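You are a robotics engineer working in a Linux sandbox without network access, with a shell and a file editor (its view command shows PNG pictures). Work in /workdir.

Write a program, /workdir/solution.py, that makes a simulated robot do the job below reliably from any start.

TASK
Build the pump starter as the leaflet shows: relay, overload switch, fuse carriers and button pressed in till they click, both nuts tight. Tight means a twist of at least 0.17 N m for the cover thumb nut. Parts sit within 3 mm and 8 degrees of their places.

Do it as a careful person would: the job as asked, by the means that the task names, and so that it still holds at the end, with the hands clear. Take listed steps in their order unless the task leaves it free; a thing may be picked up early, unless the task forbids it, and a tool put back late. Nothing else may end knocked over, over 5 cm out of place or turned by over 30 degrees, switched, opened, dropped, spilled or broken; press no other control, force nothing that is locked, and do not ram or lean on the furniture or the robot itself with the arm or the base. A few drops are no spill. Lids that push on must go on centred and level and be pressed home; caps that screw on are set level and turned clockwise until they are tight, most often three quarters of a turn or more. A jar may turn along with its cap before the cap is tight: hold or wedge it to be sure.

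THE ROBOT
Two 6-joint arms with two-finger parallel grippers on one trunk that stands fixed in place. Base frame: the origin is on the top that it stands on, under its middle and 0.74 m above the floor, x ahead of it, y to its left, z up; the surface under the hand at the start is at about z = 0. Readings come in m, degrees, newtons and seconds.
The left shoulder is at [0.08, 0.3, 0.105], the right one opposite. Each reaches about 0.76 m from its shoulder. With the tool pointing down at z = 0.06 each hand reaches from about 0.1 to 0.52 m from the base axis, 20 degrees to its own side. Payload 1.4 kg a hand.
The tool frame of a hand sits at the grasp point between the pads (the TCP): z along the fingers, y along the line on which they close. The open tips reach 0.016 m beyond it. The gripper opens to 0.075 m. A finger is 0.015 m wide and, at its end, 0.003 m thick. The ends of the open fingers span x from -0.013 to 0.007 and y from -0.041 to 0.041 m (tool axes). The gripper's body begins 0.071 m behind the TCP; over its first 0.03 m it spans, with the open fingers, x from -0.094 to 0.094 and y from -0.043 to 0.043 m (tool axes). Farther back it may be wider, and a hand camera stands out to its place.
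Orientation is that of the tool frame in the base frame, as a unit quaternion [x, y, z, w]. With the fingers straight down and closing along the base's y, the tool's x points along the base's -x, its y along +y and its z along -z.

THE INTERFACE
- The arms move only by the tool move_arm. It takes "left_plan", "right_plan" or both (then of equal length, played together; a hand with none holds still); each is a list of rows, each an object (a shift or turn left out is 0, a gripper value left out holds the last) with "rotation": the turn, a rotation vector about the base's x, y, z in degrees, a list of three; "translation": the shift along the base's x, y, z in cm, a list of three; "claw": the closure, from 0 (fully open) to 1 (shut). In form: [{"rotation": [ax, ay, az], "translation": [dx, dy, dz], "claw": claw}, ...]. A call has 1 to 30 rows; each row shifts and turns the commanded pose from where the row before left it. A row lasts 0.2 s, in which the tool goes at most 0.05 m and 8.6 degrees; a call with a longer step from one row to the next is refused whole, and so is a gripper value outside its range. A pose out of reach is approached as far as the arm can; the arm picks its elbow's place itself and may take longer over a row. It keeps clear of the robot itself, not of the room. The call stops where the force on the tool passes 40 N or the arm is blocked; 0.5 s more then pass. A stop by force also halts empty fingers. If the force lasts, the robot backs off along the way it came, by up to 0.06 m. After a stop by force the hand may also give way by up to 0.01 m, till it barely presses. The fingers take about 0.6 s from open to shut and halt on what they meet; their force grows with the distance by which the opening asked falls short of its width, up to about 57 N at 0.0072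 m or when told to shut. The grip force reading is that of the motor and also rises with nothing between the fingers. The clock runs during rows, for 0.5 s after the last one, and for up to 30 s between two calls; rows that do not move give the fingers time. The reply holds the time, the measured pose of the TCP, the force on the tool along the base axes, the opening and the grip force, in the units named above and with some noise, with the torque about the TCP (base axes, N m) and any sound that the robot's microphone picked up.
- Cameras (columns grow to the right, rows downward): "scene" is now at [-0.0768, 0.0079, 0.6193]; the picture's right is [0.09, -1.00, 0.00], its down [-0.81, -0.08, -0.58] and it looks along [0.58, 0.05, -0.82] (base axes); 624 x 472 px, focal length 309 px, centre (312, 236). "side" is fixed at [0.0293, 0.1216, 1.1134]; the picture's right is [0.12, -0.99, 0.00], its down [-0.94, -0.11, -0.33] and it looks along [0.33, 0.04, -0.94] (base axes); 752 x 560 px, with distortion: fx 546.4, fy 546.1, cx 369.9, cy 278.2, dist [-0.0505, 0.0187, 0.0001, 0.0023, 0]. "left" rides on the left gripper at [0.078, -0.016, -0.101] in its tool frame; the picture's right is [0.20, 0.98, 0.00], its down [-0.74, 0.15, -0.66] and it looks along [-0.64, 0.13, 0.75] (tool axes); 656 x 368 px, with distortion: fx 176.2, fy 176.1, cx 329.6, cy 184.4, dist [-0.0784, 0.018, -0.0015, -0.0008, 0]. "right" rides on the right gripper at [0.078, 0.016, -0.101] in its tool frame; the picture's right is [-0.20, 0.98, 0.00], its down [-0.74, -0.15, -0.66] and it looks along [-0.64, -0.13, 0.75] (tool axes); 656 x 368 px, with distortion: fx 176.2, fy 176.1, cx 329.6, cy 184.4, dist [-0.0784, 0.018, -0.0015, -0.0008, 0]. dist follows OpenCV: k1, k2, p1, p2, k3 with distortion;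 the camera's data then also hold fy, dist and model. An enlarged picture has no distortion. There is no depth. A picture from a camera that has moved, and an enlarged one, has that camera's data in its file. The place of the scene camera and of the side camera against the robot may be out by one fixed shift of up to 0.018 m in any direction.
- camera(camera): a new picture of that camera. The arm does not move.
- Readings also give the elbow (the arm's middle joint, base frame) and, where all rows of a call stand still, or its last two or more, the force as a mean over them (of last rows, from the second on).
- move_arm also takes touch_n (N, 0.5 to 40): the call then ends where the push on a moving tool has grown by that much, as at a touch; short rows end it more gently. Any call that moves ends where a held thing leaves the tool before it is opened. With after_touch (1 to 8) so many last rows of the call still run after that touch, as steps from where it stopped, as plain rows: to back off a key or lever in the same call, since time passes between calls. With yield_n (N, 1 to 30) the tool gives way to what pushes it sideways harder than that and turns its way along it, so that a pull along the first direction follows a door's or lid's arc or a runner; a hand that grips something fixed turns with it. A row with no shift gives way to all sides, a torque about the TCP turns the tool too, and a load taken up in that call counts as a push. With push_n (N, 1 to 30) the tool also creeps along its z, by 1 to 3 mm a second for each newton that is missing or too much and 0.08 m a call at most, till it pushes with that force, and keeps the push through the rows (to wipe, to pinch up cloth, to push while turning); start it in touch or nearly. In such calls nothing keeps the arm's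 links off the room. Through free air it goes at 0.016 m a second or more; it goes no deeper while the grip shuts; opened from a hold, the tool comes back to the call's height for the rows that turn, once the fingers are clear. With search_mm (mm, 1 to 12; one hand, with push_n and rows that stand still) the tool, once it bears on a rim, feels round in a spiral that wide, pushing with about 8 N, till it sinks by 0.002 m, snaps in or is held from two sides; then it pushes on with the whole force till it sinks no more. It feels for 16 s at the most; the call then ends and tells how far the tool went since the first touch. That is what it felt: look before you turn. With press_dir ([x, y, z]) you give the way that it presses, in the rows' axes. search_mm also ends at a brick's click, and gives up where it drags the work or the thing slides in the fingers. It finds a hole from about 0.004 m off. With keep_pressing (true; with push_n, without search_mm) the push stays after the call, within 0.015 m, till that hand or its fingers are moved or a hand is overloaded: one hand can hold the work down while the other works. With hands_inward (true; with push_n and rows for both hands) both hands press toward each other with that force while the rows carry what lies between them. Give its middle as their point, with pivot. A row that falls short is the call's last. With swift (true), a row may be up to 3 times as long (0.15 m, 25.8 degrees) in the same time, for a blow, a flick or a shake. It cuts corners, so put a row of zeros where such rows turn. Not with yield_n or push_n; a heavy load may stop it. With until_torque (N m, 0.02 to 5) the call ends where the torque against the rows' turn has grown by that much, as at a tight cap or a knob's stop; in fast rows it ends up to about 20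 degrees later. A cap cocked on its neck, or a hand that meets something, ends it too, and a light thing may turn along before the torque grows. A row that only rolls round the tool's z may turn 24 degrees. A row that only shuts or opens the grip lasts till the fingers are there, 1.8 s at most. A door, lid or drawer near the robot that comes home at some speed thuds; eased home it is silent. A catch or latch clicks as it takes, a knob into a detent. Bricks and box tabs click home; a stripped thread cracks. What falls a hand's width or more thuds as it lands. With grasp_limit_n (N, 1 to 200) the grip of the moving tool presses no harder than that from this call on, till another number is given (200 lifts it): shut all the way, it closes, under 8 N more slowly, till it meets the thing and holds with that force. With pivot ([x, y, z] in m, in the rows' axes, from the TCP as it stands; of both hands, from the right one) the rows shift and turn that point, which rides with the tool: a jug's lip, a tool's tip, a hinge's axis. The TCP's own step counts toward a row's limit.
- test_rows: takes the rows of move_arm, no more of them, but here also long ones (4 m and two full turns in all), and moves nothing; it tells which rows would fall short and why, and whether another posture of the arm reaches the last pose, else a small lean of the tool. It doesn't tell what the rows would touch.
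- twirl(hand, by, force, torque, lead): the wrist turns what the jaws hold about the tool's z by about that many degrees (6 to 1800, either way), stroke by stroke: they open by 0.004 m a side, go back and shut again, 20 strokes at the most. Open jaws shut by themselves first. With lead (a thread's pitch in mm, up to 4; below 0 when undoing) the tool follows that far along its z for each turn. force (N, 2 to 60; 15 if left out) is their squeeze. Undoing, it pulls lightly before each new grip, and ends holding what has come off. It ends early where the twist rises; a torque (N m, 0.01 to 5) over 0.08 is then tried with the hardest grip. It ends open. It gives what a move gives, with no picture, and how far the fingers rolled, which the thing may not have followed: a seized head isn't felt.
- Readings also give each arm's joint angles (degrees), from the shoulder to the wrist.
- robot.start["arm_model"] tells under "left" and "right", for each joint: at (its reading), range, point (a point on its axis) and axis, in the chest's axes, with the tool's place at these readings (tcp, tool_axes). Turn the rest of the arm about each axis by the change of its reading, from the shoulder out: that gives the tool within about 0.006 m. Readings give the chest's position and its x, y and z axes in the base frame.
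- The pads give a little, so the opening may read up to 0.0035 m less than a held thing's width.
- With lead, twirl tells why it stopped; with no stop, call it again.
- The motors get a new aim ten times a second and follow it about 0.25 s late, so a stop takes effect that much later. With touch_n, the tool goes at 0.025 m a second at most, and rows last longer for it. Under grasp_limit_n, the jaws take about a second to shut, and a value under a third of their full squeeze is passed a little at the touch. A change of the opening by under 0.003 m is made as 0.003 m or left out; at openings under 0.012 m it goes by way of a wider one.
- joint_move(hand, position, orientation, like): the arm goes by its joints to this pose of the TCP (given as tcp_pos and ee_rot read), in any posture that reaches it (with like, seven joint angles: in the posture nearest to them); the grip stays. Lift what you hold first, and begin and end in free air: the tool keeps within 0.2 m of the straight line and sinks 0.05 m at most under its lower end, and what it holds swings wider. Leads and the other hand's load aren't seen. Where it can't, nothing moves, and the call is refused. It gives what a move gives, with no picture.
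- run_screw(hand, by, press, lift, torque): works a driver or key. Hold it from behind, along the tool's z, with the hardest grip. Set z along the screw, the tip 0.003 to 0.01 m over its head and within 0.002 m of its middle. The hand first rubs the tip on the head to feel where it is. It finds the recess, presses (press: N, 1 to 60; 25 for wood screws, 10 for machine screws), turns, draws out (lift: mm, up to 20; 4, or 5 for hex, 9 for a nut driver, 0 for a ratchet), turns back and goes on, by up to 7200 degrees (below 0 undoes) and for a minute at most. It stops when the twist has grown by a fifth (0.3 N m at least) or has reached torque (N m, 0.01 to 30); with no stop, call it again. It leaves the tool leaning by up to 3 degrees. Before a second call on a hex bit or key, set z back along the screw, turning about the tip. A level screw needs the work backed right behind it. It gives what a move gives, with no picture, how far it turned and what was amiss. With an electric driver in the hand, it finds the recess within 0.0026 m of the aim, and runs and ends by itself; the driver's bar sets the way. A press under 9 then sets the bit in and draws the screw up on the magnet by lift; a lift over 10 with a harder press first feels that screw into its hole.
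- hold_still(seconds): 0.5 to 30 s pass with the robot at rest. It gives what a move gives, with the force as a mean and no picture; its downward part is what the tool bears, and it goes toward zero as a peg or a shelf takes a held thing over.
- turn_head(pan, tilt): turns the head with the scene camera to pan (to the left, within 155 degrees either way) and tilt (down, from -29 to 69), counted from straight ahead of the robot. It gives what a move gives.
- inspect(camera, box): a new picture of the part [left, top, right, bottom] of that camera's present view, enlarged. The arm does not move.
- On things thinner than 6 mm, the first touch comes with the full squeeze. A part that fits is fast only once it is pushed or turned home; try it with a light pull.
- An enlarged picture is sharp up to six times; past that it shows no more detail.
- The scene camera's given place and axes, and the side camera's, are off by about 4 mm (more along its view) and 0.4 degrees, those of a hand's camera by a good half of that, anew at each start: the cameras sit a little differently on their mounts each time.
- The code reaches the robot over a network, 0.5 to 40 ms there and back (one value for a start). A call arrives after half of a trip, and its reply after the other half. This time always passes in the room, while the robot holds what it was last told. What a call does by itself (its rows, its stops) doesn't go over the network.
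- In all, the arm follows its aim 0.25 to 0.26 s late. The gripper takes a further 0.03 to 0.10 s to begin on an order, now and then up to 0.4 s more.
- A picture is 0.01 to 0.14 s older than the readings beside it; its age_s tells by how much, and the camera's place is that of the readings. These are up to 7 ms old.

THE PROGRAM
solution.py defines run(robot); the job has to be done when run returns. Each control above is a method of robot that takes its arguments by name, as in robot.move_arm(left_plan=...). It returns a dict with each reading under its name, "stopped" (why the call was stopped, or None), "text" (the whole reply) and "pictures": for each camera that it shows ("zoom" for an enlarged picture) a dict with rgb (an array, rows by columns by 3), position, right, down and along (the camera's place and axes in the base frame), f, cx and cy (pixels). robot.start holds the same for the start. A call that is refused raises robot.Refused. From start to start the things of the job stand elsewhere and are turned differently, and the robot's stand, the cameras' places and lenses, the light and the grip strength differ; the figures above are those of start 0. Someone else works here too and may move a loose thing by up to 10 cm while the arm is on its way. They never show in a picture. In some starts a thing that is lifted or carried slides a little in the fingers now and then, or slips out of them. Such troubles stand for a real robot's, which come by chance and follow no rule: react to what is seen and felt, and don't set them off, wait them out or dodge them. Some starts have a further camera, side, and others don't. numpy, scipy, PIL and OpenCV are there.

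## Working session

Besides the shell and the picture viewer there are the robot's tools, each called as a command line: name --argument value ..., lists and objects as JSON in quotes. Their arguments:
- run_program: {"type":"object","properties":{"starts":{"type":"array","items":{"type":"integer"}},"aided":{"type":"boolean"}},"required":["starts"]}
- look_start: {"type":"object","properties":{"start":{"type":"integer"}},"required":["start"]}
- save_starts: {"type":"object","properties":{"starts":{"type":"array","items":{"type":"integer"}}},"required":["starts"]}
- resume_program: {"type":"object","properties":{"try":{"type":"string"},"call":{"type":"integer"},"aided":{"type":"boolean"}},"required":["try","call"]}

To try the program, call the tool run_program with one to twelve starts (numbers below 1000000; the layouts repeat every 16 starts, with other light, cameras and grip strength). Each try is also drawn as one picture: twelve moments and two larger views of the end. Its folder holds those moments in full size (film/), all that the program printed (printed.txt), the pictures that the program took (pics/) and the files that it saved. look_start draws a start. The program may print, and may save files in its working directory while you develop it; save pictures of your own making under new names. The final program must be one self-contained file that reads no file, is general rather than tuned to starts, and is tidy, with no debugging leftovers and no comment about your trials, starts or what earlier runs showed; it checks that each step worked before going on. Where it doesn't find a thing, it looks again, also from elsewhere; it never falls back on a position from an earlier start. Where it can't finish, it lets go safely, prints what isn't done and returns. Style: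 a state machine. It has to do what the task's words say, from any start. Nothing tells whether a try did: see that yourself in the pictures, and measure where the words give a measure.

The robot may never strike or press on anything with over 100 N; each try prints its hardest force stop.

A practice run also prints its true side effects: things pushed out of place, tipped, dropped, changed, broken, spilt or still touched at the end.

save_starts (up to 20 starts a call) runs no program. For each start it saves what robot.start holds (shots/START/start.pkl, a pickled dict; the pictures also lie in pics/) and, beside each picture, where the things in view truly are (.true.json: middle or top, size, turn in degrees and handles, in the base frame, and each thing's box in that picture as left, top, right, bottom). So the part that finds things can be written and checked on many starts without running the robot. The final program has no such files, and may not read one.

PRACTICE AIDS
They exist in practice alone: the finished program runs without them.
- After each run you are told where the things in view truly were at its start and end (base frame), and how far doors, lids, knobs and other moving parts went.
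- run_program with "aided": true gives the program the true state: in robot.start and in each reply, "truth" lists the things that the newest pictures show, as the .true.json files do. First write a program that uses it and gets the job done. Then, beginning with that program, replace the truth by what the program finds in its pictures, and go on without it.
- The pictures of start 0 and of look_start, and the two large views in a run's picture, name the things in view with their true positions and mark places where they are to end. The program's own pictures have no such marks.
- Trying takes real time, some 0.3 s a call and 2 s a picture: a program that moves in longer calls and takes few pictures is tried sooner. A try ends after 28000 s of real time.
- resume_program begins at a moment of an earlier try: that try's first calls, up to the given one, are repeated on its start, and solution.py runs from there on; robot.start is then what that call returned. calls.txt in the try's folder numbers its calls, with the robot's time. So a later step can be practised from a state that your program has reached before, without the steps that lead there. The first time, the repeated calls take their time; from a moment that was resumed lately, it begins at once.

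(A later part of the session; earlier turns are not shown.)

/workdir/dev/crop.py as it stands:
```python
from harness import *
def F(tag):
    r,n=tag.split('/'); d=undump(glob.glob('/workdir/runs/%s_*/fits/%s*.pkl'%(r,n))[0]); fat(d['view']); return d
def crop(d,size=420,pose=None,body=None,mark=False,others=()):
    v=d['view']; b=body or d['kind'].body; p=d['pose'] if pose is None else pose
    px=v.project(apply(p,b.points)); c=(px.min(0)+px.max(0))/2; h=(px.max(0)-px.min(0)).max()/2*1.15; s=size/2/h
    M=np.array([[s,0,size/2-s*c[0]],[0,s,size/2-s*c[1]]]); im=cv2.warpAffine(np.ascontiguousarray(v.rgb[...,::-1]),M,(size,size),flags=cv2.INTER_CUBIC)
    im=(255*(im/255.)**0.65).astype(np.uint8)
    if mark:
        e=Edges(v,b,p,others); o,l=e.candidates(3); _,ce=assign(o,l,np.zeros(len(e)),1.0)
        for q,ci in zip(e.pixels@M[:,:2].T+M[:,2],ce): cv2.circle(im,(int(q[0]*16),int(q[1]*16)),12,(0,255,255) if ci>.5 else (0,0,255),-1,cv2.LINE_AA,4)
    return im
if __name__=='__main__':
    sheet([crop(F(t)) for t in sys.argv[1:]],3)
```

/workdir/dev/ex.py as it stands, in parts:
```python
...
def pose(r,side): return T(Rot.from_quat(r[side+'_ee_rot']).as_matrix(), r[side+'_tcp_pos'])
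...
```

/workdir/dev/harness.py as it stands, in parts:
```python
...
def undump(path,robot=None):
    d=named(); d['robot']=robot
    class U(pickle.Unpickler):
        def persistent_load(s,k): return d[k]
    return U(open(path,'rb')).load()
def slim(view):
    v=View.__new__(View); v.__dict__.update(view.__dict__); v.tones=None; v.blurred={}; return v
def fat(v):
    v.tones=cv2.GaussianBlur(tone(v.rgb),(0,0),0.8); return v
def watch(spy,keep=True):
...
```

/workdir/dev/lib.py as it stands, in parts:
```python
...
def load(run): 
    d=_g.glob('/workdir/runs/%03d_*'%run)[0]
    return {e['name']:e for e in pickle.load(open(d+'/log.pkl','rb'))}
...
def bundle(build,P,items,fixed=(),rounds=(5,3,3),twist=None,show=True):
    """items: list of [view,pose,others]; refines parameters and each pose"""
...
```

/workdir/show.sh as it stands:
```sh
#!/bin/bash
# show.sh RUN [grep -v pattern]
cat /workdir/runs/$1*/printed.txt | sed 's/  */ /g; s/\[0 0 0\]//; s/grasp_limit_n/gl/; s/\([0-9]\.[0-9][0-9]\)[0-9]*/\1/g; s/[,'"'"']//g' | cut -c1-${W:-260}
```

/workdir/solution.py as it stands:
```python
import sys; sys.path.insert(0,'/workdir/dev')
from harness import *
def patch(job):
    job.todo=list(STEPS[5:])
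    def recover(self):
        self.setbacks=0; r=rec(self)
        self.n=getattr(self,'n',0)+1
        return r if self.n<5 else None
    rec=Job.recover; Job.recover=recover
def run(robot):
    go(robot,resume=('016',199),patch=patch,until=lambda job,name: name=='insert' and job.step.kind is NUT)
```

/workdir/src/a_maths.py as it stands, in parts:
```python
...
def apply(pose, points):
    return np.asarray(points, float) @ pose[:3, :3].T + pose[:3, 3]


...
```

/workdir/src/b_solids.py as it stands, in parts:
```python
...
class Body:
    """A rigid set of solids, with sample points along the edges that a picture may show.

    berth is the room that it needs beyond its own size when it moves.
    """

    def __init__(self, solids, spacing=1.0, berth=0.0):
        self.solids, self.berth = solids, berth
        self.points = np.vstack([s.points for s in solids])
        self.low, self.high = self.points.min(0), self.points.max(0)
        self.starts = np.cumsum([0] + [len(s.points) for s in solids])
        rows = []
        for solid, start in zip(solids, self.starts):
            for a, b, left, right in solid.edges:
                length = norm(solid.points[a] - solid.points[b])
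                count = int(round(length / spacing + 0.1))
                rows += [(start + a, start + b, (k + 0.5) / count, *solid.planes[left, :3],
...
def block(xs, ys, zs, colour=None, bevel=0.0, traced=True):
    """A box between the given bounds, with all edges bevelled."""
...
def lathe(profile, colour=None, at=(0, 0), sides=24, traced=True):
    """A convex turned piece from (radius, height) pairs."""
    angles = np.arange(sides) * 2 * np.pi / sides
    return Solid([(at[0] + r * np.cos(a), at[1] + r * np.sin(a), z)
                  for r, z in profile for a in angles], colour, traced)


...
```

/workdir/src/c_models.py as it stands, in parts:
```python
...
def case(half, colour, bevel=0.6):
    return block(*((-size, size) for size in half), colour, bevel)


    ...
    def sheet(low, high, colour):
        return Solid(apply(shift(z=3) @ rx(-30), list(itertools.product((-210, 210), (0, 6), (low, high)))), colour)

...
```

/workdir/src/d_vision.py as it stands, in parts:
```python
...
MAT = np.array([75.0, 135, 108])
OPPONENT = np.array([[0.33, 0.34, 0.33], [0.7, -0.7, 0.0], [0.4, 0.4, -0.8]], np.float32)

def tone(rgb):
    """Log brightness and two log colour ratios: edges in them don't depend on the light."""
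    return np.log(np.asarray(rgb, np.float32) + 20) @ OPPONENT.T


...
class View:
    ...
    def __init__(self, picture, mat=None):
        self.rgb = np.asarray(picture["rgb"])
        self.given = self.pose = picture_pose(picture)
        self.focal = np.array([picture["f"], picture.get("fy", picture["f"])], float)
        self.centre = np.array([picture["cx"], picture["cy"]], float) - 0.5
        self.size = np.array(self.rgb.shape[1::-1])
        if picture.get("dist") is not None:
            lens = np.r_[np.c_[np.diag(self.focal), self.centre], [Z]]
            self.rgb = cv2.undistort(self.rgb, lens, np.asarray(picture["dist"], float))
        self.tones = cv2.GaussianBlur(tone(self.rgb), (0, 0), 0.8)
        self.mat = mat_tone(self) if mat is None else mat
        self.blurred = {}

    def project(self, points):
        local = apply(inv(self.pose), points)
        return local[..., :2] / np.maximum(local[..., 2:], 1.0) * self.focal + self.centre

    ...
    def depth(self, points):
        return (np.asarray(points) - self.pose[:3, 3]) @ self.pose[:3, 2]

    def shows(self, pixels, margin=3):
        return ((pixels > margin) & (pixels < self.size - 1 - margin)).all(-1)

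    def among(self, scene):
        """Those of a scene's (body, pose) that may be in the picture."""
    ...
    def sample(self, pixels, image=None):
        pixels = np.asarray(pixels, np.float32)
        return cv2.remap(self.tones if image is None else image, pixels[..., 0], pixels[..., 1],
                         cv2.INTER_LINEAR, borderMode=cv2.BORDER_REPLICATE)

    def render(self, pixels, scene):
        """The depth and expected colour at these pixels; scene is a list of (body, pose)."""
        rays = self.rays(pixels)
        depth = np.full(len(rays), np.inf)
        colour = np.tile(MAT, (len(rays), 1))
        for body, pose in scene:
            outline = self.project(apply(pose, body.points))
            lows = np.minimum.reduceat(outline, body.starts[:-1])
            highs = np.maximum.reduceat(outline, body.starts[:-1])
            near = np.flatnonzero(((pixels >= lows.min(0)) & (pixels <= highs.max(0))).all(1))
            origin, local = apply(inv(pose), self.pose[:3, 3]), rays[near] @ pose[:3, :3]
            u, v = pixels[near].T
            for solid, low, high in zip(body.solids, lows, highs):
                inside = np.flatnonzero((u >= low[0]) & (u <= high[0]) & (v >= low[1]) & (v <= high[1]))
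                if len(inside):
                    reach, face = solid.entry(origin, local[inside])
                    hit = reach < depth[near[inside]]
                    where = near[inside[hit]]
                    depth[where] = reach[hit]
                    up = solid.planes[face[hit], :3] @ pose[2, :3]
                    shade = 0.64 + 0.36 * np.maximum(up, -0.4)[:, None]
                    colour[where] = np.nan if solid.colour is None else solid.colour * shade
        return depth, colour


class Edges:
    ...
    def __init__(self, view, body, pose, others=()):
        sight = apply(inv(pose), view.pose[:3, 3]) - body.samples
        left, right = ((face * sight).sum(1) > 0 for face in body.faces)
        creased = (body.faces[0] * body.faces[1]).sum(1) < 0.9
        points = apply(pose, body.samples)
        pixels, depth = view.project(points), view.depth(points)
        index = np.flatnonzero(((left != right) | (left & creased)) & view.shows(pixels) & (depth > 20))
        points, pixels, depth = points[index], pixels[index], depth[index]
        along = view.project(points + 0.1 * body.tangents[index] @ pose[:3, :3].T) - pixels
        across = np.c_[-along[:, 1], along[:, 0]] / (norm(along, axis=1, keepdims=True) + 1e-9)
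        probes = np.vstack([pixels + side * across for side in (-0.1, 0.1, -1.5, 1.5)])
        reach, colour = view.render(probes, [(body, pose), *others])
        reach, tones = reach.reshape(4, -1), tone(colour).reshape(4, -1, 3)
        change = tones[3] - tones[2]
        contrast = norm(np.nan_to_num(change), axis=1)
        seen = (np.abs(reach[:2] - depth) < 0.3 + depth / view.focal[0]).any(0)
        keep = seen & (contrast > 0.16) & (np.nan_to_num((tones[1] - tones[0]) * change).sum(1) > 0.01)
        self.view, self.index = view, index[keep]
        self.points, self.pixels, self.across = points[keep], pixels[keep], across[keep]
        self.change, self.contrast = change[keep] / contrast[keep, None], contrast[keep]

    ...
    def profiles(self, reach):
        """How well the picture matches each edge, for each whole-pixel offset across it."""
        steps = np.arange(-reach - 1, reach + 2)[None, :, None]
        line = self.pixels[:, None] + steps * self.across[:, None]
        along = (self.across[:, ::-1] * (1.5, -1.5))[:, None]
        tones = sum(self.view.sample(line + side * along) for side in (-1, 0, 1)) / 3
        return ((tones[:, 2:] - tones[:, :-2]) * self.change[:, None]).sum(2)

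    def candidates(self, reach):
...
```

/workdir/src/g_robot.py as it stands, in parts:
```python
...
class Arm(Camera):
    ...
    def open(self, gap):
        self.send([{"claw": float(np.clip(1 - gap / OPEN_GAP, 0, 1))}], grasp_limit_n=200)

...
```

View /tmp/a.png

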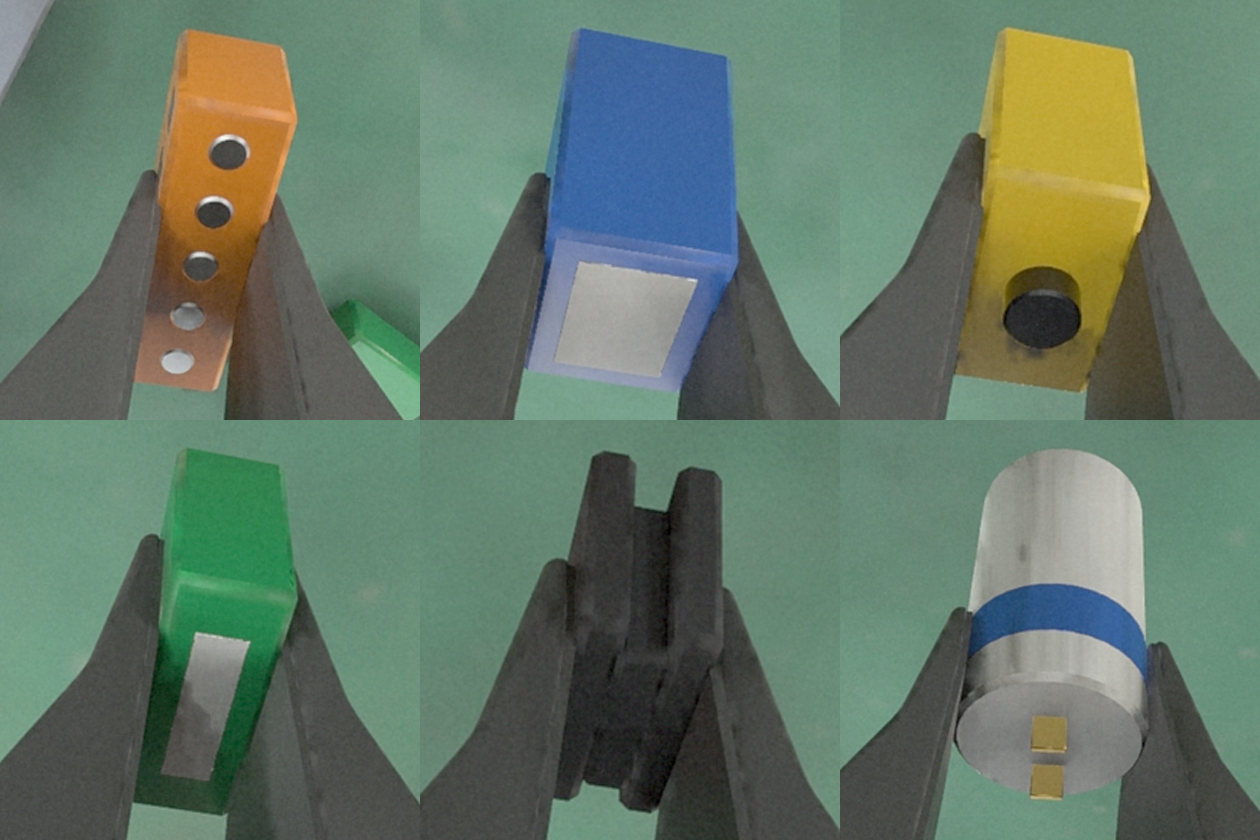

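```bash
cd /workdir/dev; cat > t.py <<'E'
from crop import *
notch=Body([block((-62,0),(-54,-49),(18,42),GREY)])
best=[]
for f in sorted(glob.glob('/workdir/runs/01[356]_*/fits/*hous.pkl')):
    d=undump(f); v=d['view']; p=d['pose']
    px=v.project(apply(p,notch.points))
    if not v.shows(px).all(): continue
    c=apply(inv(p),v.pose[:3,3])-(-31,-51,30)
    best.append((v.focal[0]/norm(c)*abs(c[1])/norm(c),f))
best.sort(reverse=True)
ims=[]
for s,f in best[:4]:
    d=undump(f); fat(d['view']); print(s,f); ims.append(crop(d,600,body=notch))
sheet(ims,2)
E
python3 t.py
```

```text
0.986689261466002 /workdir/runs/013_start0/fits/0027_1_hous.pkl
0.44227754985392354 /workdir/runs/013_start0/fits/0036_5_hous.pkl
0.3845770922526248 /workdir/runs/013_start0/fits/0055_2_hous.pkl
0.3395892004157469 /workdir/runs/013_start0/fits/0044_7_hous.pkl
```

View /tmp/a.png

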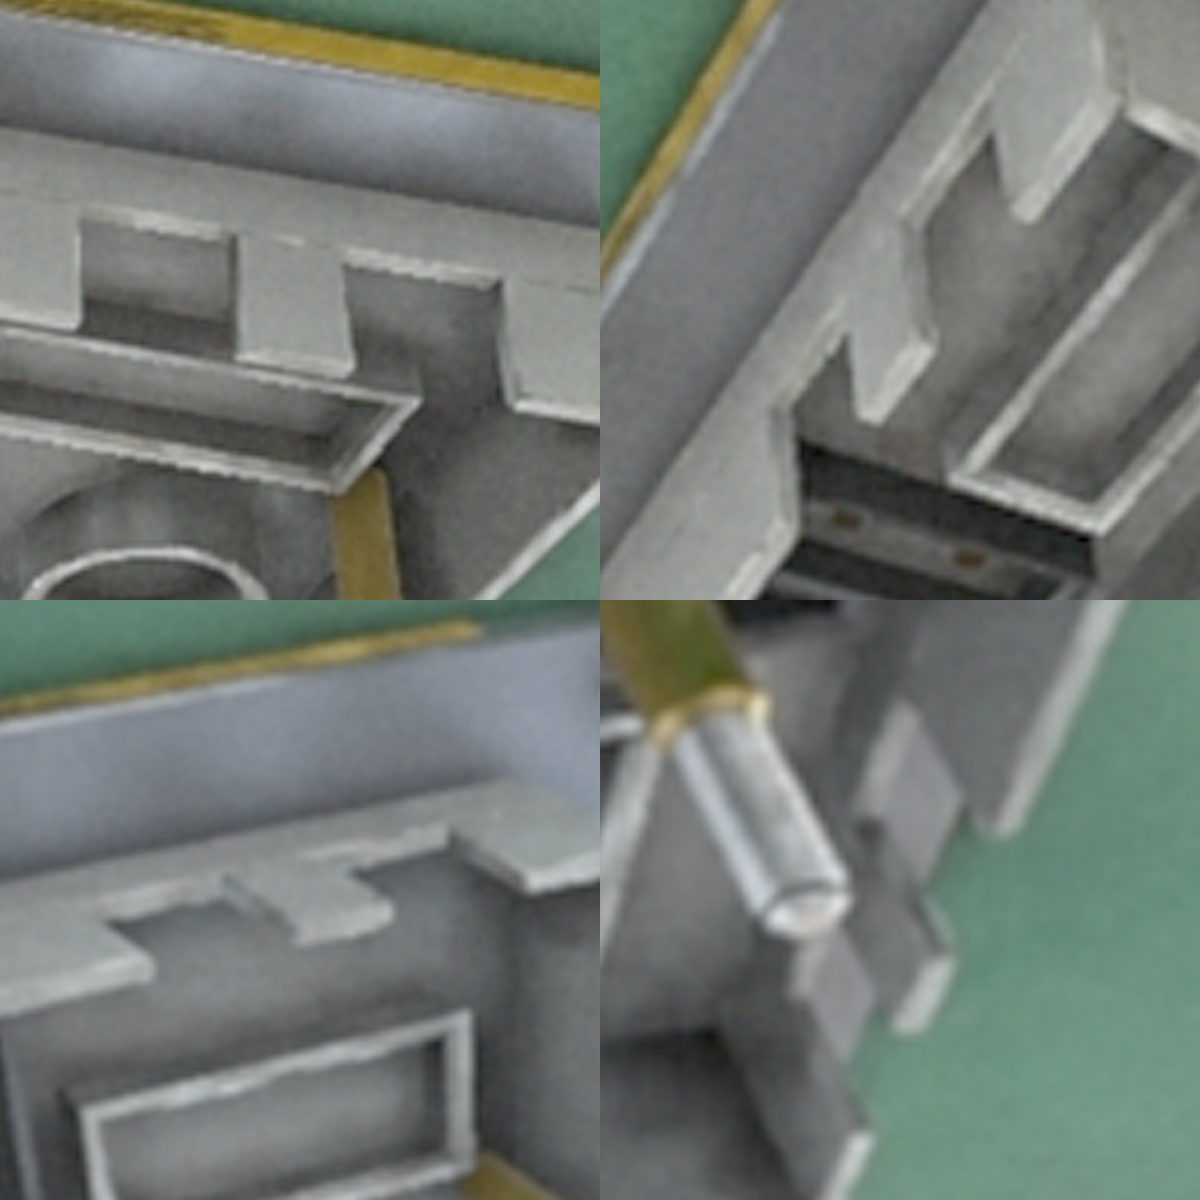

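```bash
cd /workdir; W=330 ./show.sh 013 | grep -n -i -A3 "search" | head -40; echo ------; W=170 ./show.sh 015 | grep -E "^\[|miss|height|SEATED|seated" | head -70;  echo; W=170 ./show.sh 016 | grep -E "^\[|miss|height|SEATED|seated" | head -50
```

```text
------
[68] 0s PRESENT terminal block left cost 9 final True tilt 1
[75] 26s INSERT terminal block 
miss 1.35 height 11.7
miss 1.13 height 9.9
miss 0.15 height 10.4
miss 0.60 height -0.7
[78] 32s PRESS terminal block 
height -1.14
[79] 35s RELEASE terminal block 
[81] 37s CHECK terminal block 
seated 0.70 [ 0.45 0.42 0.28 2.17 0.13 -0.11]
[83] 40s CHOOSE relay 
[83] 44s APPROACH relay left cost 31 final False tilt 90
[87] 54s GRIP relay 
[92] 60s CHOOSE relay 
[92] 65s SET_DOWN relay left cost 31 final False tilt 90
[100] 88s CHOOSE relay 
[100] 92s APPROACH relay left cost 21 final False tilt 53
[104] 101s GRIP relay 
[109] 108s CHOOSE relay 
[109] 110s SET_DOWN relay left cost 17 final False tilt 56
[117] 135s CHOOSE relay 
[117] 135s APPROACH relay left cost 9 final True tilt 12
[121] 144s GRIP relay 
[126] 152s CHOOSE relay 
[126] 152s PRESENT relay left cost 8 final True tilt 11
[132] 166s INSERT relay 
miss 1.60 height 14.6
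miss 2.03 height 12.3
miss 0.61 height 12.0
miss 0.18 height 10.8
miss 1.00 height 5.5
[136] 175s PRESS relay 
height 3.67
height -0.93
height -2.10
[139] 184s RELEASE relay 
[141] 187s CHECK relay 
seated 0.79 [-0.49 -0.18 -0.21 -1.14 0.67 -0.72]
[143] 190s CHOOSE overload switch 

[143] 0s CHOOSE overload switch 
[143] 3s APPROACH overload switch left cost 21 final False tilt 46
[147] 13s GRIP overload switch 
[152] 21s CHOOSE overload switch 
[152] 22s SET_DOWN overload switch left cost 17 final False tilt 45
[160] 41s CHOOSE overload switch 
[160] 41s APPROACH overload switch left cost 9 final True tilt 0
[164] 48s GRIP overload switch 
[170] 54s CHOOSE overload switch 
[170] 54s PRESENT overload switch left cost 9 final True tilt 1
[176] 69s INSERT overload switch 
miss 2.93 height 15.5
miss 0.72 height 13.4
miss 1.24 height 12.4
miss 0.13 height 13.1
miss 3.43 height 8.3
miss 4.45 height 7.6
miss 2.84 height 9.3
miss 1.38 height 10.0
miss 1.07 height 10.5
miss 0.97 height 10.8
miss 0.53 height 11.1
miss 0.62 height 1.5
[192] 118s PRESS overload switch 
height -0.21
[193] 121s RELEASE overload switch 
SEATED [-0.34 1.67 0.94 -0.5 -0.55 0.07]
[197] 130s CHECK overload switch 
seated 0.64 [ 0.92 -0.22 -0.37 -0.31 -1.34 1.78]
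[199] 134s CHOOSE fuse carrier 
[199] 137s APPROACH fuse carrier left cost 34 final False tilt 127
[203] 150s GRIP fuse carrier 
Setback: the fingers missed the fuse carrier
[206] 154s RECOVER fuse carrier 
```

```bash
cd /workdir; W=420 ./show.sh 013 | tail -52 | cut -c1-420
```

```text
 fit 0068_5_termi 0.68 [-0.79 0.11 -1.71 0.31 0.57 0.76] 
[68] 181s CHOOSE terminal block 
[68] 182s PRESENT terminal block left cost 9 final True tilt 1
 #69 move_ l n=20 [-52.9 -87.5 45.3] -> t141 [342.5 125.1 104.1] F [-0.6 1.7 -1.5] T [-0.04 0.04 0.01] g15.1/38 
 fit 0070_6_hous 0.79 [-0.53 0.55 -0.06 0.09 0.12 0.05] 1901
 fit 0071_7_termi 0.62 [-0.74 0.32 -1.04 1.8 0.25 -1.26] 
 #72 move_ l n=2 [ -0.9 0.2 -26.9] -> t142 [342.8 123.5 77. ] F [-1.4 2.8 -0.4] T [0.01 0.1 -0.08] g15.1/37 
 #73 move_ l n=1 [1.1 2.8 0.1] -> t143 [343.3 125.8 77.2] F [2.8 -3.0 0.1] T [-0.03 0.04 0.0] g15.1/38 
 #74 move_ l n=4 [ 0.4 1. -23.4] -> t144 [343.2 125.9 57.1] F [-1.7 1.7 0.2] T [0.08 0.09 -0.06] g15.1/38 
 fit 0075_8_hous 0.76 [ 0.31 0.45 -0.06 0.21 -0.18 0.15] 1241
 fit 0075_9_termi 0.65 [ 0.68 0.3 0.98 0.71 -0.28 0.25] 
[75] 203s INSERT terminal block 
 #76 move_ l n=1 [-1.7 -1.2 -6.2] -> t146 [342.5 127.5 48.5] F [6.0 -5.4 1.1] T [0.13 0.02 0.06] g15.1/38 
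 #77 move_ l n=1 [ 0.6 -2.1 1.9] -> t146 [341.9 126.5 48.6] F [-2.3 0.6 -1.8] T [0.0 -0.04 0.01] g15.1/38 
 #78 move_ l n=1 [ 1.1 -1.1 1.8] -> t147 [343.3 123.5 51.2] F [5.6 -5.0 0.5] T [0.05 0.09 0.1] g15.1/38 
 #79 move_ l n=1 [-0.1 1.6 -0.3] -> t148 [344. 125. 51.4] F [1.7 -2.1 0.2] T [0.02 0.0 -0.01] g15.1/38 
 #80 move_ l n=1 [-1. -0.1 -0.5] -> t148 [342.4 125.3 51.4] F [-2.3 2.1 -1.6] T [-0.03 0.0 -0.04] g15.1/38 
 #81 move_ l n=7 [ 0.1 -0.5 -12.1] -> t150 [343.5 124.4 46.5] F [1.8 -1.8 5.1] T [-0.2 0.17 -0.06] g15.1/38 
height 7.29
 #82 move_ l n=1 [0.6 0. 5.7] -> t151 [343.6 124.4 47.1] F [1.5 -0.1 1.5] T [-0.05 0.09 0.06] g15.1/38 
 fit 0083_0_hous 0.75 [ 0.07 -0.15 0.21 -0.02 0.01 -0.1 ] 1170
 fit 0083_1_termi 0.59 [ 0.87 0.39 1.06 0.34 -0.67 0.29] 
 #84 move_ l n=1 [-2.3 0.2 2.6] -> t152 [341.8 125. 47. ] F [-1.9 0.9 -2.3] T [-0.04 -0.1 -0.01] g15.1/38 
 #85 move_ l n=1 [ 1. -0.3 2.3] -> t153 [341.6 126. 48. ] F [-1.7 1.1 0.2] T [-0.04 0.01 0.02] g15.1/37 
 #86 move_ l n=1 [ 0.7 -1.5 1.6] -> t154 [341.8 124.7 49.5] F [0.0 0.9 -1.9] T [-0.02 -0.02 -0.03] g15.1/37 
 #87 move_ l n=1 [ 0.8 -0.5 0.4] -> t154 [342.7 124.2 50.4] F [-1.3 2.7 -1.1] T [-0.03 0.05 -0.05] g15.1/37 
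 #88 move_ l n=7 [ -0.6 -0. -12.1] -> t156 [344.6 122.3 48.9] F [2.1 -1.3 5.9] T [-0.21 0.21 -0.03] g15.1/38 
height 10.36
 #89 move_ l n=1 [0.6 0.2 5.3] -> t157 [344.7 122.4 49.2] F [-0.1 0.1 1.2] T [-0.09 0.06 0.0] g15.1/38 
 fit 0090_2_hous 0.75 [-0.15 -0.19 -0.43 -0.05 -0.11 0.08] 1209
 fit 0090_3_termi 0.57 [ 1.46 0.48 -1.1 1.24 -1.03 -0.12] 
 #91 move_ l n=1 [-4.3 1.6 0.9] -> t158 [342.3 123.8 48.9] F [1.9 -4.4 1.8] T [0.14 -0.08 0.06] g15.1/37 
 #92 move_ l n=1 [-0.3 0.4 0.9] -> t159 [342.3 123.9 48.9] F [-0.2 -1.6 0.8] T [0.01 -0.11 -0.05] g15.1/38 
 #93 move_ l n=1 [-0.3 0.3 0.9] -> t160 [342. 124.2 49. ] F [0.7 -1.3 -0.5] T [0.04 -0.1 -0.02] g15.1/38 
 #94 move_ l n=1 [-0.1 0.1 0.8] -> t160 [341.1 125.5 49.1] F [0.3 -1.0 -0.3] T [0.05 -0.1 -0.01] g15.1/38 
 #95 move_ l n=1 [ 0.4 -1.6 0.8] -> t161 [340.1 124.3 49.6] F [0.7 -0.6 -0.9] T [0.02 -0.07 -0.01] g15.1/37 
 #96 move_ l n=6 [ 1.3 -0.7 -10.9] -> t163 [340.4 123.4 48.7] F [0.5 0.3 7.2] T [-0.18 0.31 -0.06] g15.1/38 
height 9.81
 #97 move_ l n=1 [ 0.5 -0. 5.4] -> t164 [340.9 123.9 49.1] F [-5.7 3.4 -0.1] T [-0.15 0.08 0.05] g15.1/37 
 fit 0098_4_hous 0.75 [-0.16 0.09 -0.06 0.02 0.05 -0.12] 1243
 fit 0098_5_termi 0.58 [ 0.87 0.59 0.99 2.25 -0.79 0.03] 
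 #99 move_ l n=1 [-0.6 -0.1 -0.4] -> t165 [340.7 124. 48.6] F [3.6 -3.4 4.1] T [0.03 0.11 0.08] g15.1/37 
 #100 move_ l n=1 [ 0.7 -0.2 -0.1] -> t166 [341. 124. 48.4] F [3.6 -5.5 4.5] T [0.07 0.08 0.08] g15.1/38 
 #101 move_ l n=6 [ 0.3 -0.2 -11.3] -> t167 [341.1 123.9 48. ] F [0.1 -1.9 9.8] T [-0.08 0.2 -0.01] g15.1/38 
height 10.54
 #102 move_ l n=1 [-0. -0.4 5.4] -> t168 [341.1 123.9 48.2] F [-2.1 1.0 5.4] T [-0.01 0.1 0.02] g15.1/38 
 fit 0103_6_hous 0.74 [-0.29 -0.2 -0.18 -0.01 -0.08 0.26] 1208
 fit 0103_7_termi 0.56 [ 1.27 0.97 1.41 3.35 -0.76 0.22] 
Setback: the terminal block doesnt go into its seat
[103] 244s RECOVER terminal block 
END 244s calls 103
 
```

```bash
cd /workdir; ls runs/014_start0; W=520 ./show.sh 014 | tail -32 | cut -c1-520
```

```text
calls.txt
film
film.png
log.pkl
pics
printed.txt
solution.py
 
```

```bash
cd /workdir; cat runs/014_start0/solution.py | head -70; tail -30 runs/014_start0/calls.txt | cut -c1-400; python3 - <<'E'
import pickle
L=pickle.load(open('/workdir/runs/014_start0/log.pkl','rb'))
print(type(L),len(L)); 
for e in L:
    t=e.get('text') if isinstance(e,dict) else None
    if t and ('search' in str(e.get('args',''))+t or 'felt' in t): print({k:v for k,v in e.items() if k in('name','args')}); print(t[-700:]); print()
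E
```

```text
import sys; sys.path.insert(0,'/workdir/dev')
from harness import *
def run(robot):
    spy=Spy(robot); job,name=undump(sorted(glob.glob('/workdir/runs/013*/st/0068_*.pkl'))[0],spy); a=job.arm; LOG=[]
    cmd=[np.zeros(3)]
    def mv(tag,d,n=1,still=0,**k):
        r=robot.move_arm(left_plan=[{'translation':(np.array(d)/n/10).tolist()}]*n+[{}]*still,**k); a.take(r); cmd[0]=cmd[0]+d
        LOG.append((tag,cmd[0].copy(),a.reading.copy(),a.joints.copy(),r['left_force'],r['time'],r['stopped'],r['text']))
    mv('init',[0,0,40],4)
    for i in range(8): mv('Aup',[0,0,8]); mv('Adn',[0,0,-8])
    for i in range(8): mv('Bup',[0,0,8],8,3); mv('Bdn',[0,0,-8],8,3)
    for i in range(10): mv('tiny',[0,0,-.01])
    for i in range(10): mv('small',[0,0,-.3])
    for i in range(6): mv('Tup',[0,0,8]); mv('Tdn',[0,0,-8],2,touch_n=20)
    for i in range(6): mv('Yup',[0,0,8]); mv('Ydn',[0,0,-8],2,yield_n=10)
    for i in range(6):
        mv('Pup',[0,0,14]); mv('Pdn',[0,0,-4]); mv('Push',[0,0,0],2,push_n=3,press_dir=[0,0,-1])
    pickle.dump(LOG,open('log.pkl','wb')); print(' '*2500)
134 216.8 s move_arm
135 217.8 s move_arm
136 218.5 s move_arm
137 219.5 s move_arm
138 220.2 s move_arm
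139 221.2 s move_arm
140 221.9 s move_arm
141 222.8 s move_arm
142 223.6 s move_arm
143 224.5 s move_arm
144 225.3 s move_arm
145 226.2 s move_arm
146 227.0 s move_arm
147 227.7 s move_arm
148 228.6 s move_arm
149 229.4 s move_arm
150 230.3 s move_arm
151 231.3 s move_arm
152 232.0 s move_arm
153 232.8 s move_arm
154 233.7 s move_arm
155 234.4 s move_arm
156 235.2 s move_arm
157 236.1 s move_arm
158 236.8 s move_arm
159 237.6 s move_arm
160 238.5 s move_arm
161 239.3 s move_arm
162 240.0 s move_arm
163 240.9 s move_arm
<class 'list'> 95
```

```bash
cd /workdir/dev; cat > t.py <<'E'
from crop import *
def prof(tag,pts):
    d=F(tag); v=d['view']; p=d['pose']; img=v.rgb.astype(np.float32)
    for a,b in pts:
        A,B=v.project(apply(p,[a,b])); t=(B-A)/norm(B-A); n=np.array([-t[1],t[0]])
        line=np.linspace(A,B,40)[:,None]+np.arange(-6,7)[None,:,None]*n
        c=v.sample(line,img).mean(0)
        print(tag,'scale %.1f'%(v.focal[0]/v.depth(p[:3,3])),a,b); print(np.round(c.T).astype(int))
d=F('015/0126_0'); print(apply(inv(d['pose']),d['view'].pose[:3,3]))
d=F('018/0244_5'); print(apply(inv(d['pose']),d['view'].pose[:3,3]))
prof('015/0126_0',[((-7.2,-5,19.15),(-7.2,5,19.15)),((-5,10.1,19.15),(5,10.1,19.15)),((-5,14,-18.4),(5,14,-18.4)),((-5,-14,-18.4),(5,-14,-18.4))])
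prof('018/0244_5',[((13,5.2,-9),(13,5.2,-2)),((-13,5.2,-9),(-13,5.2,-2)),((-13,-5.2,-9),(-13,-5.2,-2))])
E
python3 t.py
```

```text
[-17.34 100.28 101.23]
[-95.24 -18.49 101.35]
015/0126_0 scale 4.9 (-7.2, -5, 19.15) (-7.2, 5, 19.15)
[[ 99  99  99  99  99  97  96 119 128 128 128 129 130]
 [107 108 108 108 108 105 101 121 129 127 128 129 129]
 [135 136 137 137 136 128 114 124 126 123 124 125 125]]
015/0126_0 scale 4.9 (-5, 10.1, 19.15) (5, 10.1, 19.15)
[[ 63  61  60  61  63  63  69 104 141 146 143 142 141]
 [ 84  82  81  82  83  81  83 111 143 145 143 142 141]
 [138 136 137 137 137 132 123 133 147 141 136 135 134]]
015/0126_0 scale 4.9 (-5, 14, -18.4) (5, 14, -18.4)
[[ 70  70  71  71  73  67  43  30  30  30  30  30  31]
 [108 109 110 110 111 104  77  62  62  61  61  62  63]
 [ 89  89  90  91  99 109 107 112 120 122 122 123 123]]
015/0126_0 scale 4.9 (-5, -14, -18.4) (5, -14, -18.4)
[[ 28  27  28  28  28  28  27  27  28  28  28  28  28]
 [ 65  65  65  65  65  65  65  64  65  65  65  65  65]
 [130 130 130 131 131 130 130 130 131 131 130 131 130]]
018/0244_5 scale 6.2 (13, 5.2, -9) (13, 5.2, -2)
[[15 14 14 14 15 16 17 17 16 15 15 16 16]
 [15 15 15 14 15 16 17 17 17 16 16 16 16]
 [15 14 14 14 14 15 17 17 17 16 16 16 16]]
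018/0244_5 scale 6.2 (-13, 5.2, -9) (-13, 5.2, -2)
[[69 49 36 38 36 30 25 25 26 26 26 26 25]
 [96 64 42 39 36 30 26 25 26 27 26 26 26]
 [80 55 38 37 34 29 25 25 25 25 26 26 25]]
018/0244_5 scale 6.2 (-13, -5.2, -9) (-13, -5.2, -2)
[[24 23 23 23 23 24 24 24 22 22 22 21 20]
 [23 23 23 23 23 24 23 23 22 21 21 20 20]
 [22 22 22 21 22 23 23 22 21 20 19 18 17]]
```

```bash
cd /workdir; python3 - <<'E'
import re
p='src/d_vision.py'; s=open(p).read()
s=s.replace('''        self.tones = cv2.GaussianBlur(tone(self.rgb), (0, 0), 0.8)
''','''        self.colours = cv2.GaussianBlur(self.rgb.astype(np.float32), (0, 0), 0.8)
        self.tones = tone(self.colours)
''')
s=s.replace('''                    shade = 0.64 + 0.36 * np.maximum(up, -0.4)[:, None]
''','''                    shade = 0.75 + body.relief * (np.maximum(up, -0.4)[:, None] - 0.3)
''')
s=s.replace('''        tones = sum(self.view.sample(line + side * along) for side in (-1, 0, 1)) / 3
        return ((tones[:, 2:] - tones[:, :-2]) * self.change[:, None]).sum(2)
''','''        colours = sum(self.view.sample(line + side * along, self.view.colours) for side in (-1, 0, 1)) / 3
        change = (colours[:, 2:] - colours[:, :-2]) / (colours.mean(1, keepdims=True) + 20) @ OPPONENT.T
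        light, hue = change[..., 0], (change[..., 1:] * self.change[:, None, 1:]).sum(2)
        vivid = norm(self.change[:, 1:], axis=1, keepdims=True)
        either = np.clip(np.abs(light) * vivid, 0, VIVID_K * np.maximum(hue, 0))
        return np.where((vivid > 0.5) & (vivid * self.contrast[:, None] > 0.14),
                        (hue + either * VIVID_W) / np.maximum(vivid, 0.5), hue + light * self.change[:, :1])
''')
s=s.replace('''OPPONENT =''','''VIVID_K, VIVID_W = 2.0, 0.6
OPPONENT =''')
open(p,'w').write(s)
p='src/b_solids.py'; s=open(p).read()
s=s.replace('''    berth is the room that it needs beyond its own size when it moves.
    """

    def __init__(self, solids, spacing=1.0, berth=0.0):
        self.solids, self.berth = solids, berth
''','''    berth is the room that it needs beyond its own size when it moves. relief is how much lighter
    its upper faces are taken to be; without any, only outlines and changes of colour are edges.
    """

    def __init__(self, solids, spacing=1.0, berth=0.0, relief=0.36):
        self.solids, self.berth, self.relief = solids, berth, relief
''')
open(p,'w').write(s)
p='dev/harness.py'; s=open(p).read()
s=s.replace("v.tones=None;","v.tones=v.colours=None;").replace("v.tones=cv2.GaussianBlur(tone(v.rgb),(0,0),0.8); return v","v.colours=cv2.GaussianBlur(v.rgb.astype(np.float32),(0,0),0.8); v.tones=tone(v.colours); return v")
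open(p,'w').write(s)
E
cd dev; cat > pm1.py <<'E'
from crop import *
def items_for(name,minscale=2.5,runs='01[3-9]'):
    out=[]
    for f in sorted(glob.glob('/workdir/runs/%s_*/fits/*_%s.pkl'%(runs,name))):
        d=undump(f); v=d['view']; sc=v.focal[0]/v.depth(d['pose'][:3,3])
        if d['merit']<0.55 or sc<minscale: continue
        fat(v); oth=d['others']+[(k.body,p) for k,p in d['things'] if not (k is d['kind'] and norm(p[:3,3]-d['start'][:3,3])<12)]
        oth+=[(PALMS[s],t) for s,t,g,h,gr in d['arms']]
        out.append([v,d['pose'],v.among(oth),f.split('/')[-3][:3]+'/'+f.split('/')[-1][:6]])
    return out
def B(solids): return Body(solids,0.7,relief=0)
def lab(P,top): return block((-P['lx'],P['lx']),(-P['ly'],P['ly']),(top-1,top+P['lt']),WHITE)
M={
'termi':(lambda P:B([case((P['x'],P['y'],P['z']),ORANGE,P['b'])]+[s for x in(-2,-1,0,1,2) for s in (lathe([(P['r'],10),(P['r'],P['z']+P['h'])],STEEL,(x*P['p'],0),16),block((x*P['p']-P['w'],x*P['p']+P['w']),(-P['y']-.1,P['y']+.1),(P['z0'],P['z1']),BLACK))]),dict(x=27,y=8,z=11,b=1,r=2.55,h=.3,p=10,w=2.25,z0=-.5,z1=4.7),('x',)),
'relay':(lambda P:B([case((P['x'],P['y'],P['z']),BLUE,P['b']),lab(P,P['z'])]),dict(x=11,y=14,z=19,b=1,lx=7.2,ly=10.1,lt=.15),('z',)),
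'overl':(lambda P:B([case((P['x'],P['y'],P['z']),YELLOW,P['b']),lathe([(P['r'],P['z']-.02),(P['r'],P['h']-.4),(P['r']-.4,P['h'])],BLACK,sides=24)]),dict(x=9,y=16,z=17,b=1,r=4.3,h=22),('y',)),
'fuse':(lambda P:B([case((P['x'],P['y'],P['z']),GREEN,P['b']),lab(P,P['z'])]),dict(x=7,y=18,z=15,b=1,lx=3.5,ly=12,lt=.15),('y',)),
'capac':(lambda P:B([lathe([(P['r']-P['b'],-P['z']),(P['r'],P['b']-P['z']),(P['r'],P['z']-P['b']),(P['r']-P['b'],P['z'])],WHITE,sides=48),lathe([(P['r']+P['dr'],P['z0']),(P['r']+P['dr'],P['z1'])],BLUE,sides=48),block((-8,8),(-8,8),(27,34))]),dict(r=15,z=27,b=.8,dr=.15,z0=9,z1=18.7),('r',)),
'gromm':(lambda P:B([block((-P['x'],P['x']),(s*P['yi'],s*P['y']),(-P['z'],P['z']),BLACK,P['b']) for s in(-1,1)]+[block((-P['cx'],P['cx']),(-3.5,3.5),(P['z0'],P['z1']),BLACK,P['cb'])]),dict(x=13,y=6,z=11.5,yi=2.2,b=.8,cx=10,z0=-8.5,z1=11.4,cb=.6),('x',)),
}
if __name__=='__main__':
  for name in sys.argv[1:]:
    build,P,fixed=M[name]; it=items_for(name); tags=[i.pop() for i in it]; print(name,len(it))
    for _ in range(2): P=bundle(build,P,it,fixed,rounds=(4,3))
    ims=[crop(dict(view=v,kind=None,pose=p),330,body=build(P),mark=True,others=o) for v,p,o in it[:12]]
    sheet(ims,4,'/tmp/%s.png'%name)
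E
export OMP_NUM_THREADS=1 OPENBLAS_NUM_THREADS=1; (python3 pm1.py termi relay overl > /tmp/o1 &  python3 pm1.py fuse capac gromm > /tmp/o2; wait); cat /tmp/o1 /tmp/o2
```

```text
termi 11
fuse 36Traceback (most recent call last):
  File "/workdir/dev/pm1.py", line 24, in <module>
    for _ in range(2): P=bundle(build,P,it,fixed,rounds=(4,3))
                         ~~~~~~^^^^^^^^^^^^^^^^^^^^^^^^^^^^^^^
  File "/workdir/dev/lib.py", line 37, in bundle
    e=Edges(v,b,p,oth); o,l=e.candidates(reach); t=twist(p) if twist else freedoms(p,(3,3,3),(2,2,2)); tw.append(np.array(t)); n=len(t)
  File "/workdir/src/d_vision.py", line 109, in __init__
    reach, colour = view.render(probes, [(body, pose), *others])
                    ~~~~~~~~~~~^^^^^^^^^^^^^^^^^^^^^^^^^^^^^^^^^
  File "/workdir/src/d_vision.py", line 90, in render
    shade = 0.75 + body.relief * (np.maximum(up, -0.4)[:, None] - 0.3)
                   ^^^^^^^^^^^
AttributeError: 'Body' object has no attribute 'relief'
Traceback (most recent call last):
  File "/workdir/dev/pm1.py", line 24, in <module>
    for _ in range(2): P=bundle(build,P,it,fixed,rounds=(4,3))
                         ~~~~~~^^^^^^^^^^^^^^^^^^^^^^^^^^^^^^^
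  File "/workdir/dev/lib.py", line 37, in bundle
    e=Edges(v,b,p,oth); o,l=e.candidates(reach); t=twist(p) if twist else freedoms(p,(3,3,3),(2,2,2)); tw.append(np.array(t)); n=len(t)
  File "/workdir/src/d_vision.py", line 109, in __init__
    reach, colour = view.render(probes, [(body, pose), *others])
                    ~~~~~~~~~~~^^^^^^^^^^^^^^^^^^^^^^^^^^^^^^^^^
  File "/workdir/src/d_vision.py", line 90, in render
    shade = 0.75 + body.relief * (np.maximum(up, -0.4)[:, None] - 0.3)
                   ^^^^^^^^^^^
AttributeError: 'Body' object has no attribute 'relief'
```

```bash
cd /workdir/dev; echo "Body.relief=0.36" >> lib.py; export OMP_NUM_THREADS=1 OPENBLAS_NUM_THREADS=1; (python3 pm1.py termi relay overl > /tmp/o1 &  python3 pm1.py fuse capac gromm > /tmp/o2; wait); cat /tmp/o1 /tmp/o2
```

```text
termi 11
score 0.78 y=7.94 z=11.37 b=1.06 r=2.67 h=0.10 p=9.96 w=5.48? z0=-2.14? z1=4.70?
score 0.77 y=7.98 z=11.45 b=1.03 r=2.71 h=0.11 p=9.96 w=5.93? z0=-4.12? z1=4.71?
relay 13
score 0.89 x=10.84 y=13.88 b=0.89 lx=6.99 ly=10.29 lt=-0.01
score 0.90 x=10.71 y=13.87 b=0.94 lx=6.99? ly=10.29? lt=-0.01?
overl 13
score 0.86 x=8.93 z=17.02 b=0.96 r=4.38 h=22.04
score 0.86 x=8.90 z=17.11 b=0.93 r=4.39 h=22.12
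fuse 36
score 0.90 x=6.92 z=15.02 b=0.96 lx=3.11 ly=11.28 lt=0.21
score 0.90 x=6.91 z=15.01 b=0.95 lx=3.09 ly=11.24 lt=0.27
capac 7
score 0.81 z=27.68? b=1.47? dr=-0.15 z0=8.36? z1=18.83?
score 0.90 z=27.64? b=1.65? dr=0.25? z0=8.13? z1=18.83?
gromm 11
score 0.79 y=6.15 z=11.46 yi=2.05 b=0.95 cx=9.48? z0=-8.21? z1=11.43? cb=0.45?
score 0.79 y=6.12 z=11.41 yi=2.05 b=0.95 cx=9.31? z0=-8.09? z1=11.26? cb=0.13?
```

```bash
cd /workdir; python3 - <<'E'
import cv2,numpy as np
a=[cv2.imread('/tmp/%s.png'%n) for n in('termi','capac','gromm','relay')]
cv2.imwrite('/tmp/a.png',np.vstack([a[0][:330],a[1][:330],a[2][:330],a[3][:330]]))
E
```

```text
(no output)
```

View /tmp/a.png

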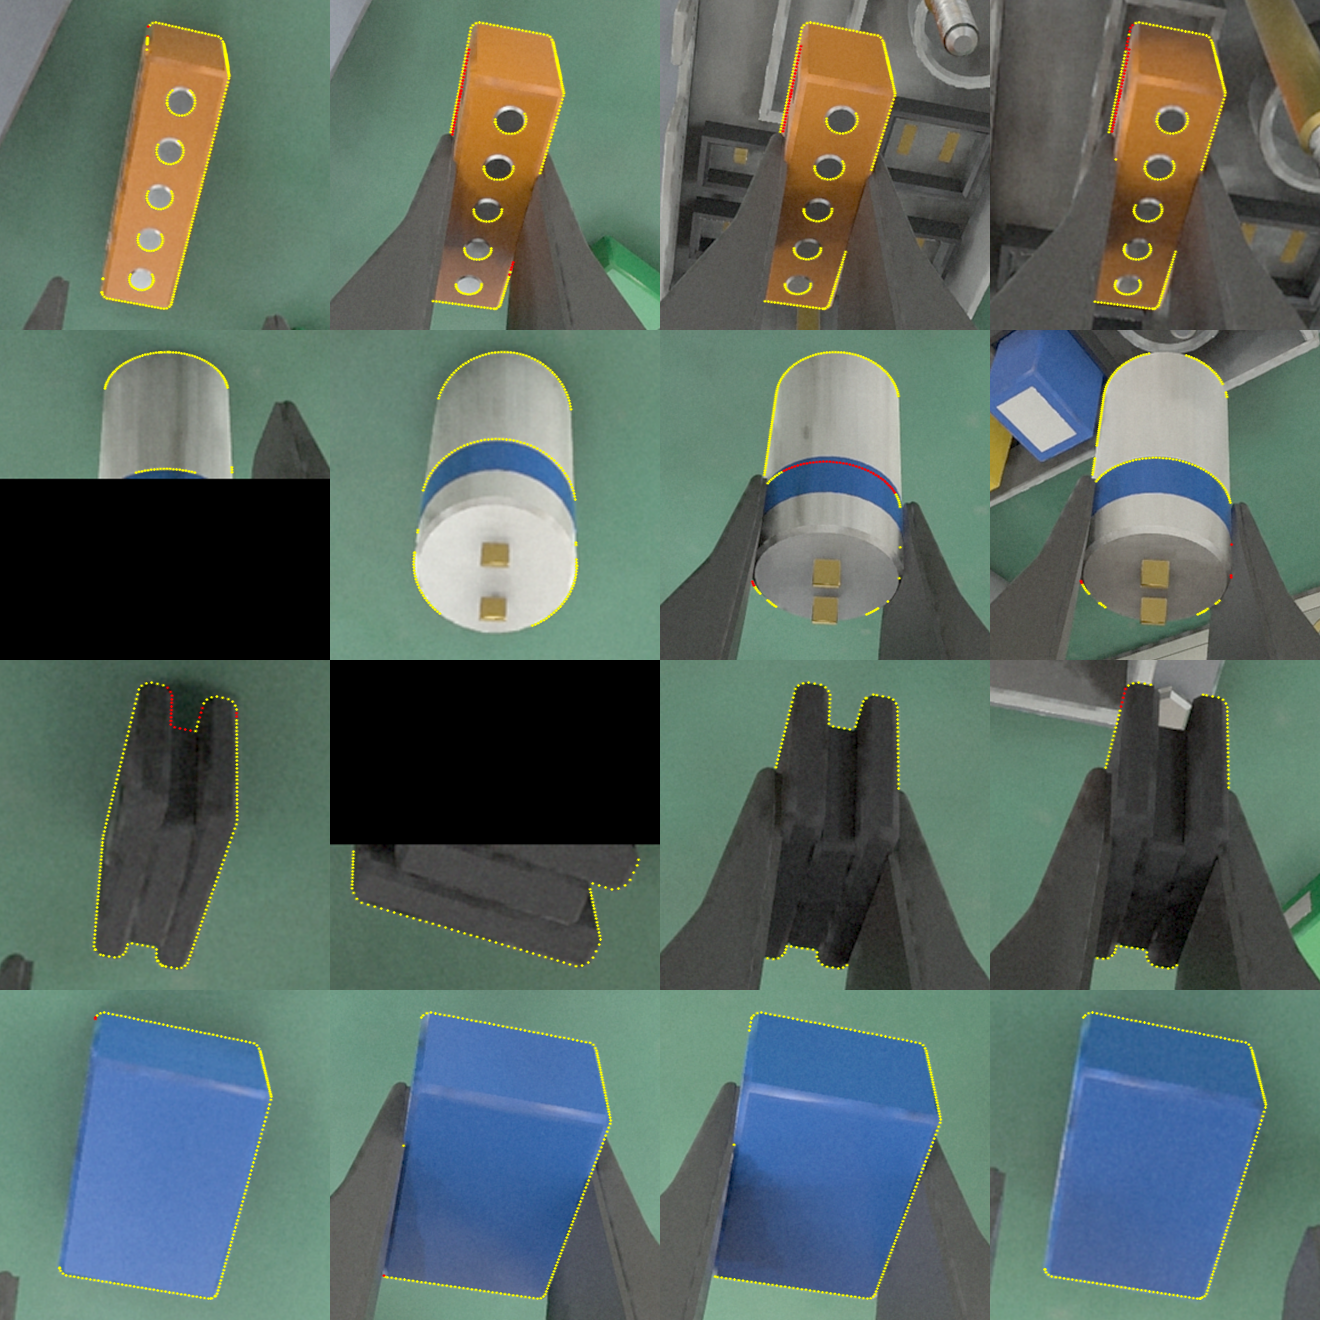

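```bash
cd /workdir; python3 - <<'E'
p='src/d_vision.py'; s=open(p).read()
s=s.replace("seen = (np.abs(reach[:2] - depth) < 0.3 + depth / view.focal[0]).any(0)","seen = (reach[:2] > depth - 0.2 - depth / view.focal[0]).any(0)")
open(p,'w').write(s)
p='dev/pm1.py'; s=open(p).read()
s=s.replace("(top-1,top+P['lt'])","(top-.01,top+P['lt'])").replace("(P['r'],10),","(P['r'],P['z']-.01),").replace("(-P['y']-.1,P['y']+.1)","(-P['y']-.01,P['y']+.01)").replace("z1=4.7),('x',))","z1=4.7),('x','w','z0','z1'))")
s=s.replace("P['r']+P['dr']","P['r']+.01").replace("dr=.15,","").replace("b=.8,z0=9","b=1.2,z0=9").replace("lx=3.5,ly=12,lt=.15","lx=3.2,ly=11.4,lt=.3").replace("ly=10.1,lt=.15","ly=10.1,lt=.3").replace("h=.3,p","h=.5,p")
s=s.replace("if d['merit']<0.55 or sc<minscale: continue","if d['merit']<0.55 or sc<minscale or not v.shows(v.project(apply(d['pose'],d['kind'].body.points))).all(): continue")
open(p,'w').write(s)
E
cd dev; export OMP_NUM_THREADS=1 OPENBLAS_NUM_THREADS=1; (python3 pm1.py termi relay overl > /tmp/o1 &  python3 pm1.py fuse capac gromm > /tmp/o2; wait); cat /tmp/o1 /tmp/o2; python3 - <<'E'
import cv2,numpy as np
a=[cv2.imread('/tmp/%s.png'%n) for n in('termi','capac','overl','relay')]
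cv2.imwrite('/tmp/a.png',cv2.resize(np.vstack([a[0][:330],a[1][:330],a[2][330:660],a[3][660:990]]),None,fx=.85,fy=.85,interpolation=cv2.INTER_AREA))
E
```

```text
termi 11
score 0.82 y=7.89 z=11.30 b=0.75 r=2.73 h=0.21 p=10.05
score 0.83 y=7.91 z=11.38 b=0.82 r=2.72 h=0.23 p=10.03
relay 13
score 0.89 x=10.90 y=13.89 b=0.96 lx=6.99 ly=9.98 lt=0.17
score 0.88 x=10.87 y=13.87 b=0.99 lx=6.99 ly=10.04 lt=0.05
overl 12
score 0.87 x=8.93 z=17.03 b=0.95 r=4.40 h=22.09
score 0.87 x=8.90 z=17.12 b=0.92 r=4.41 h=22.18
fuse 34
score 0.88 x=6.95 z=15.04 b=0.96 lx=3.09 ly=11.12 lt=0.24
score 0.89 x=6.94 z=15.04 b=0.95 lx=3.10 ly=11.13 lt=0.23
capac 6
score 0.87 z=27.52? b=1.33? z0=8.44? z1=18.20?
score 0.87 z=27.71? b=1.53? z0=8.38? z1=18.12?
gromm 10
score 0.79 y=6.15 z=11.48 yi=2.05 b=0.95 cx=9.72? z0=-8.24? z1=11.50? cb=0.75?
score 0.79 y=6.12 z=11.42 yi=2.05 b=0.95 cx=9.64? z0=-8.15? z1=11.33? cb=0.56?
```

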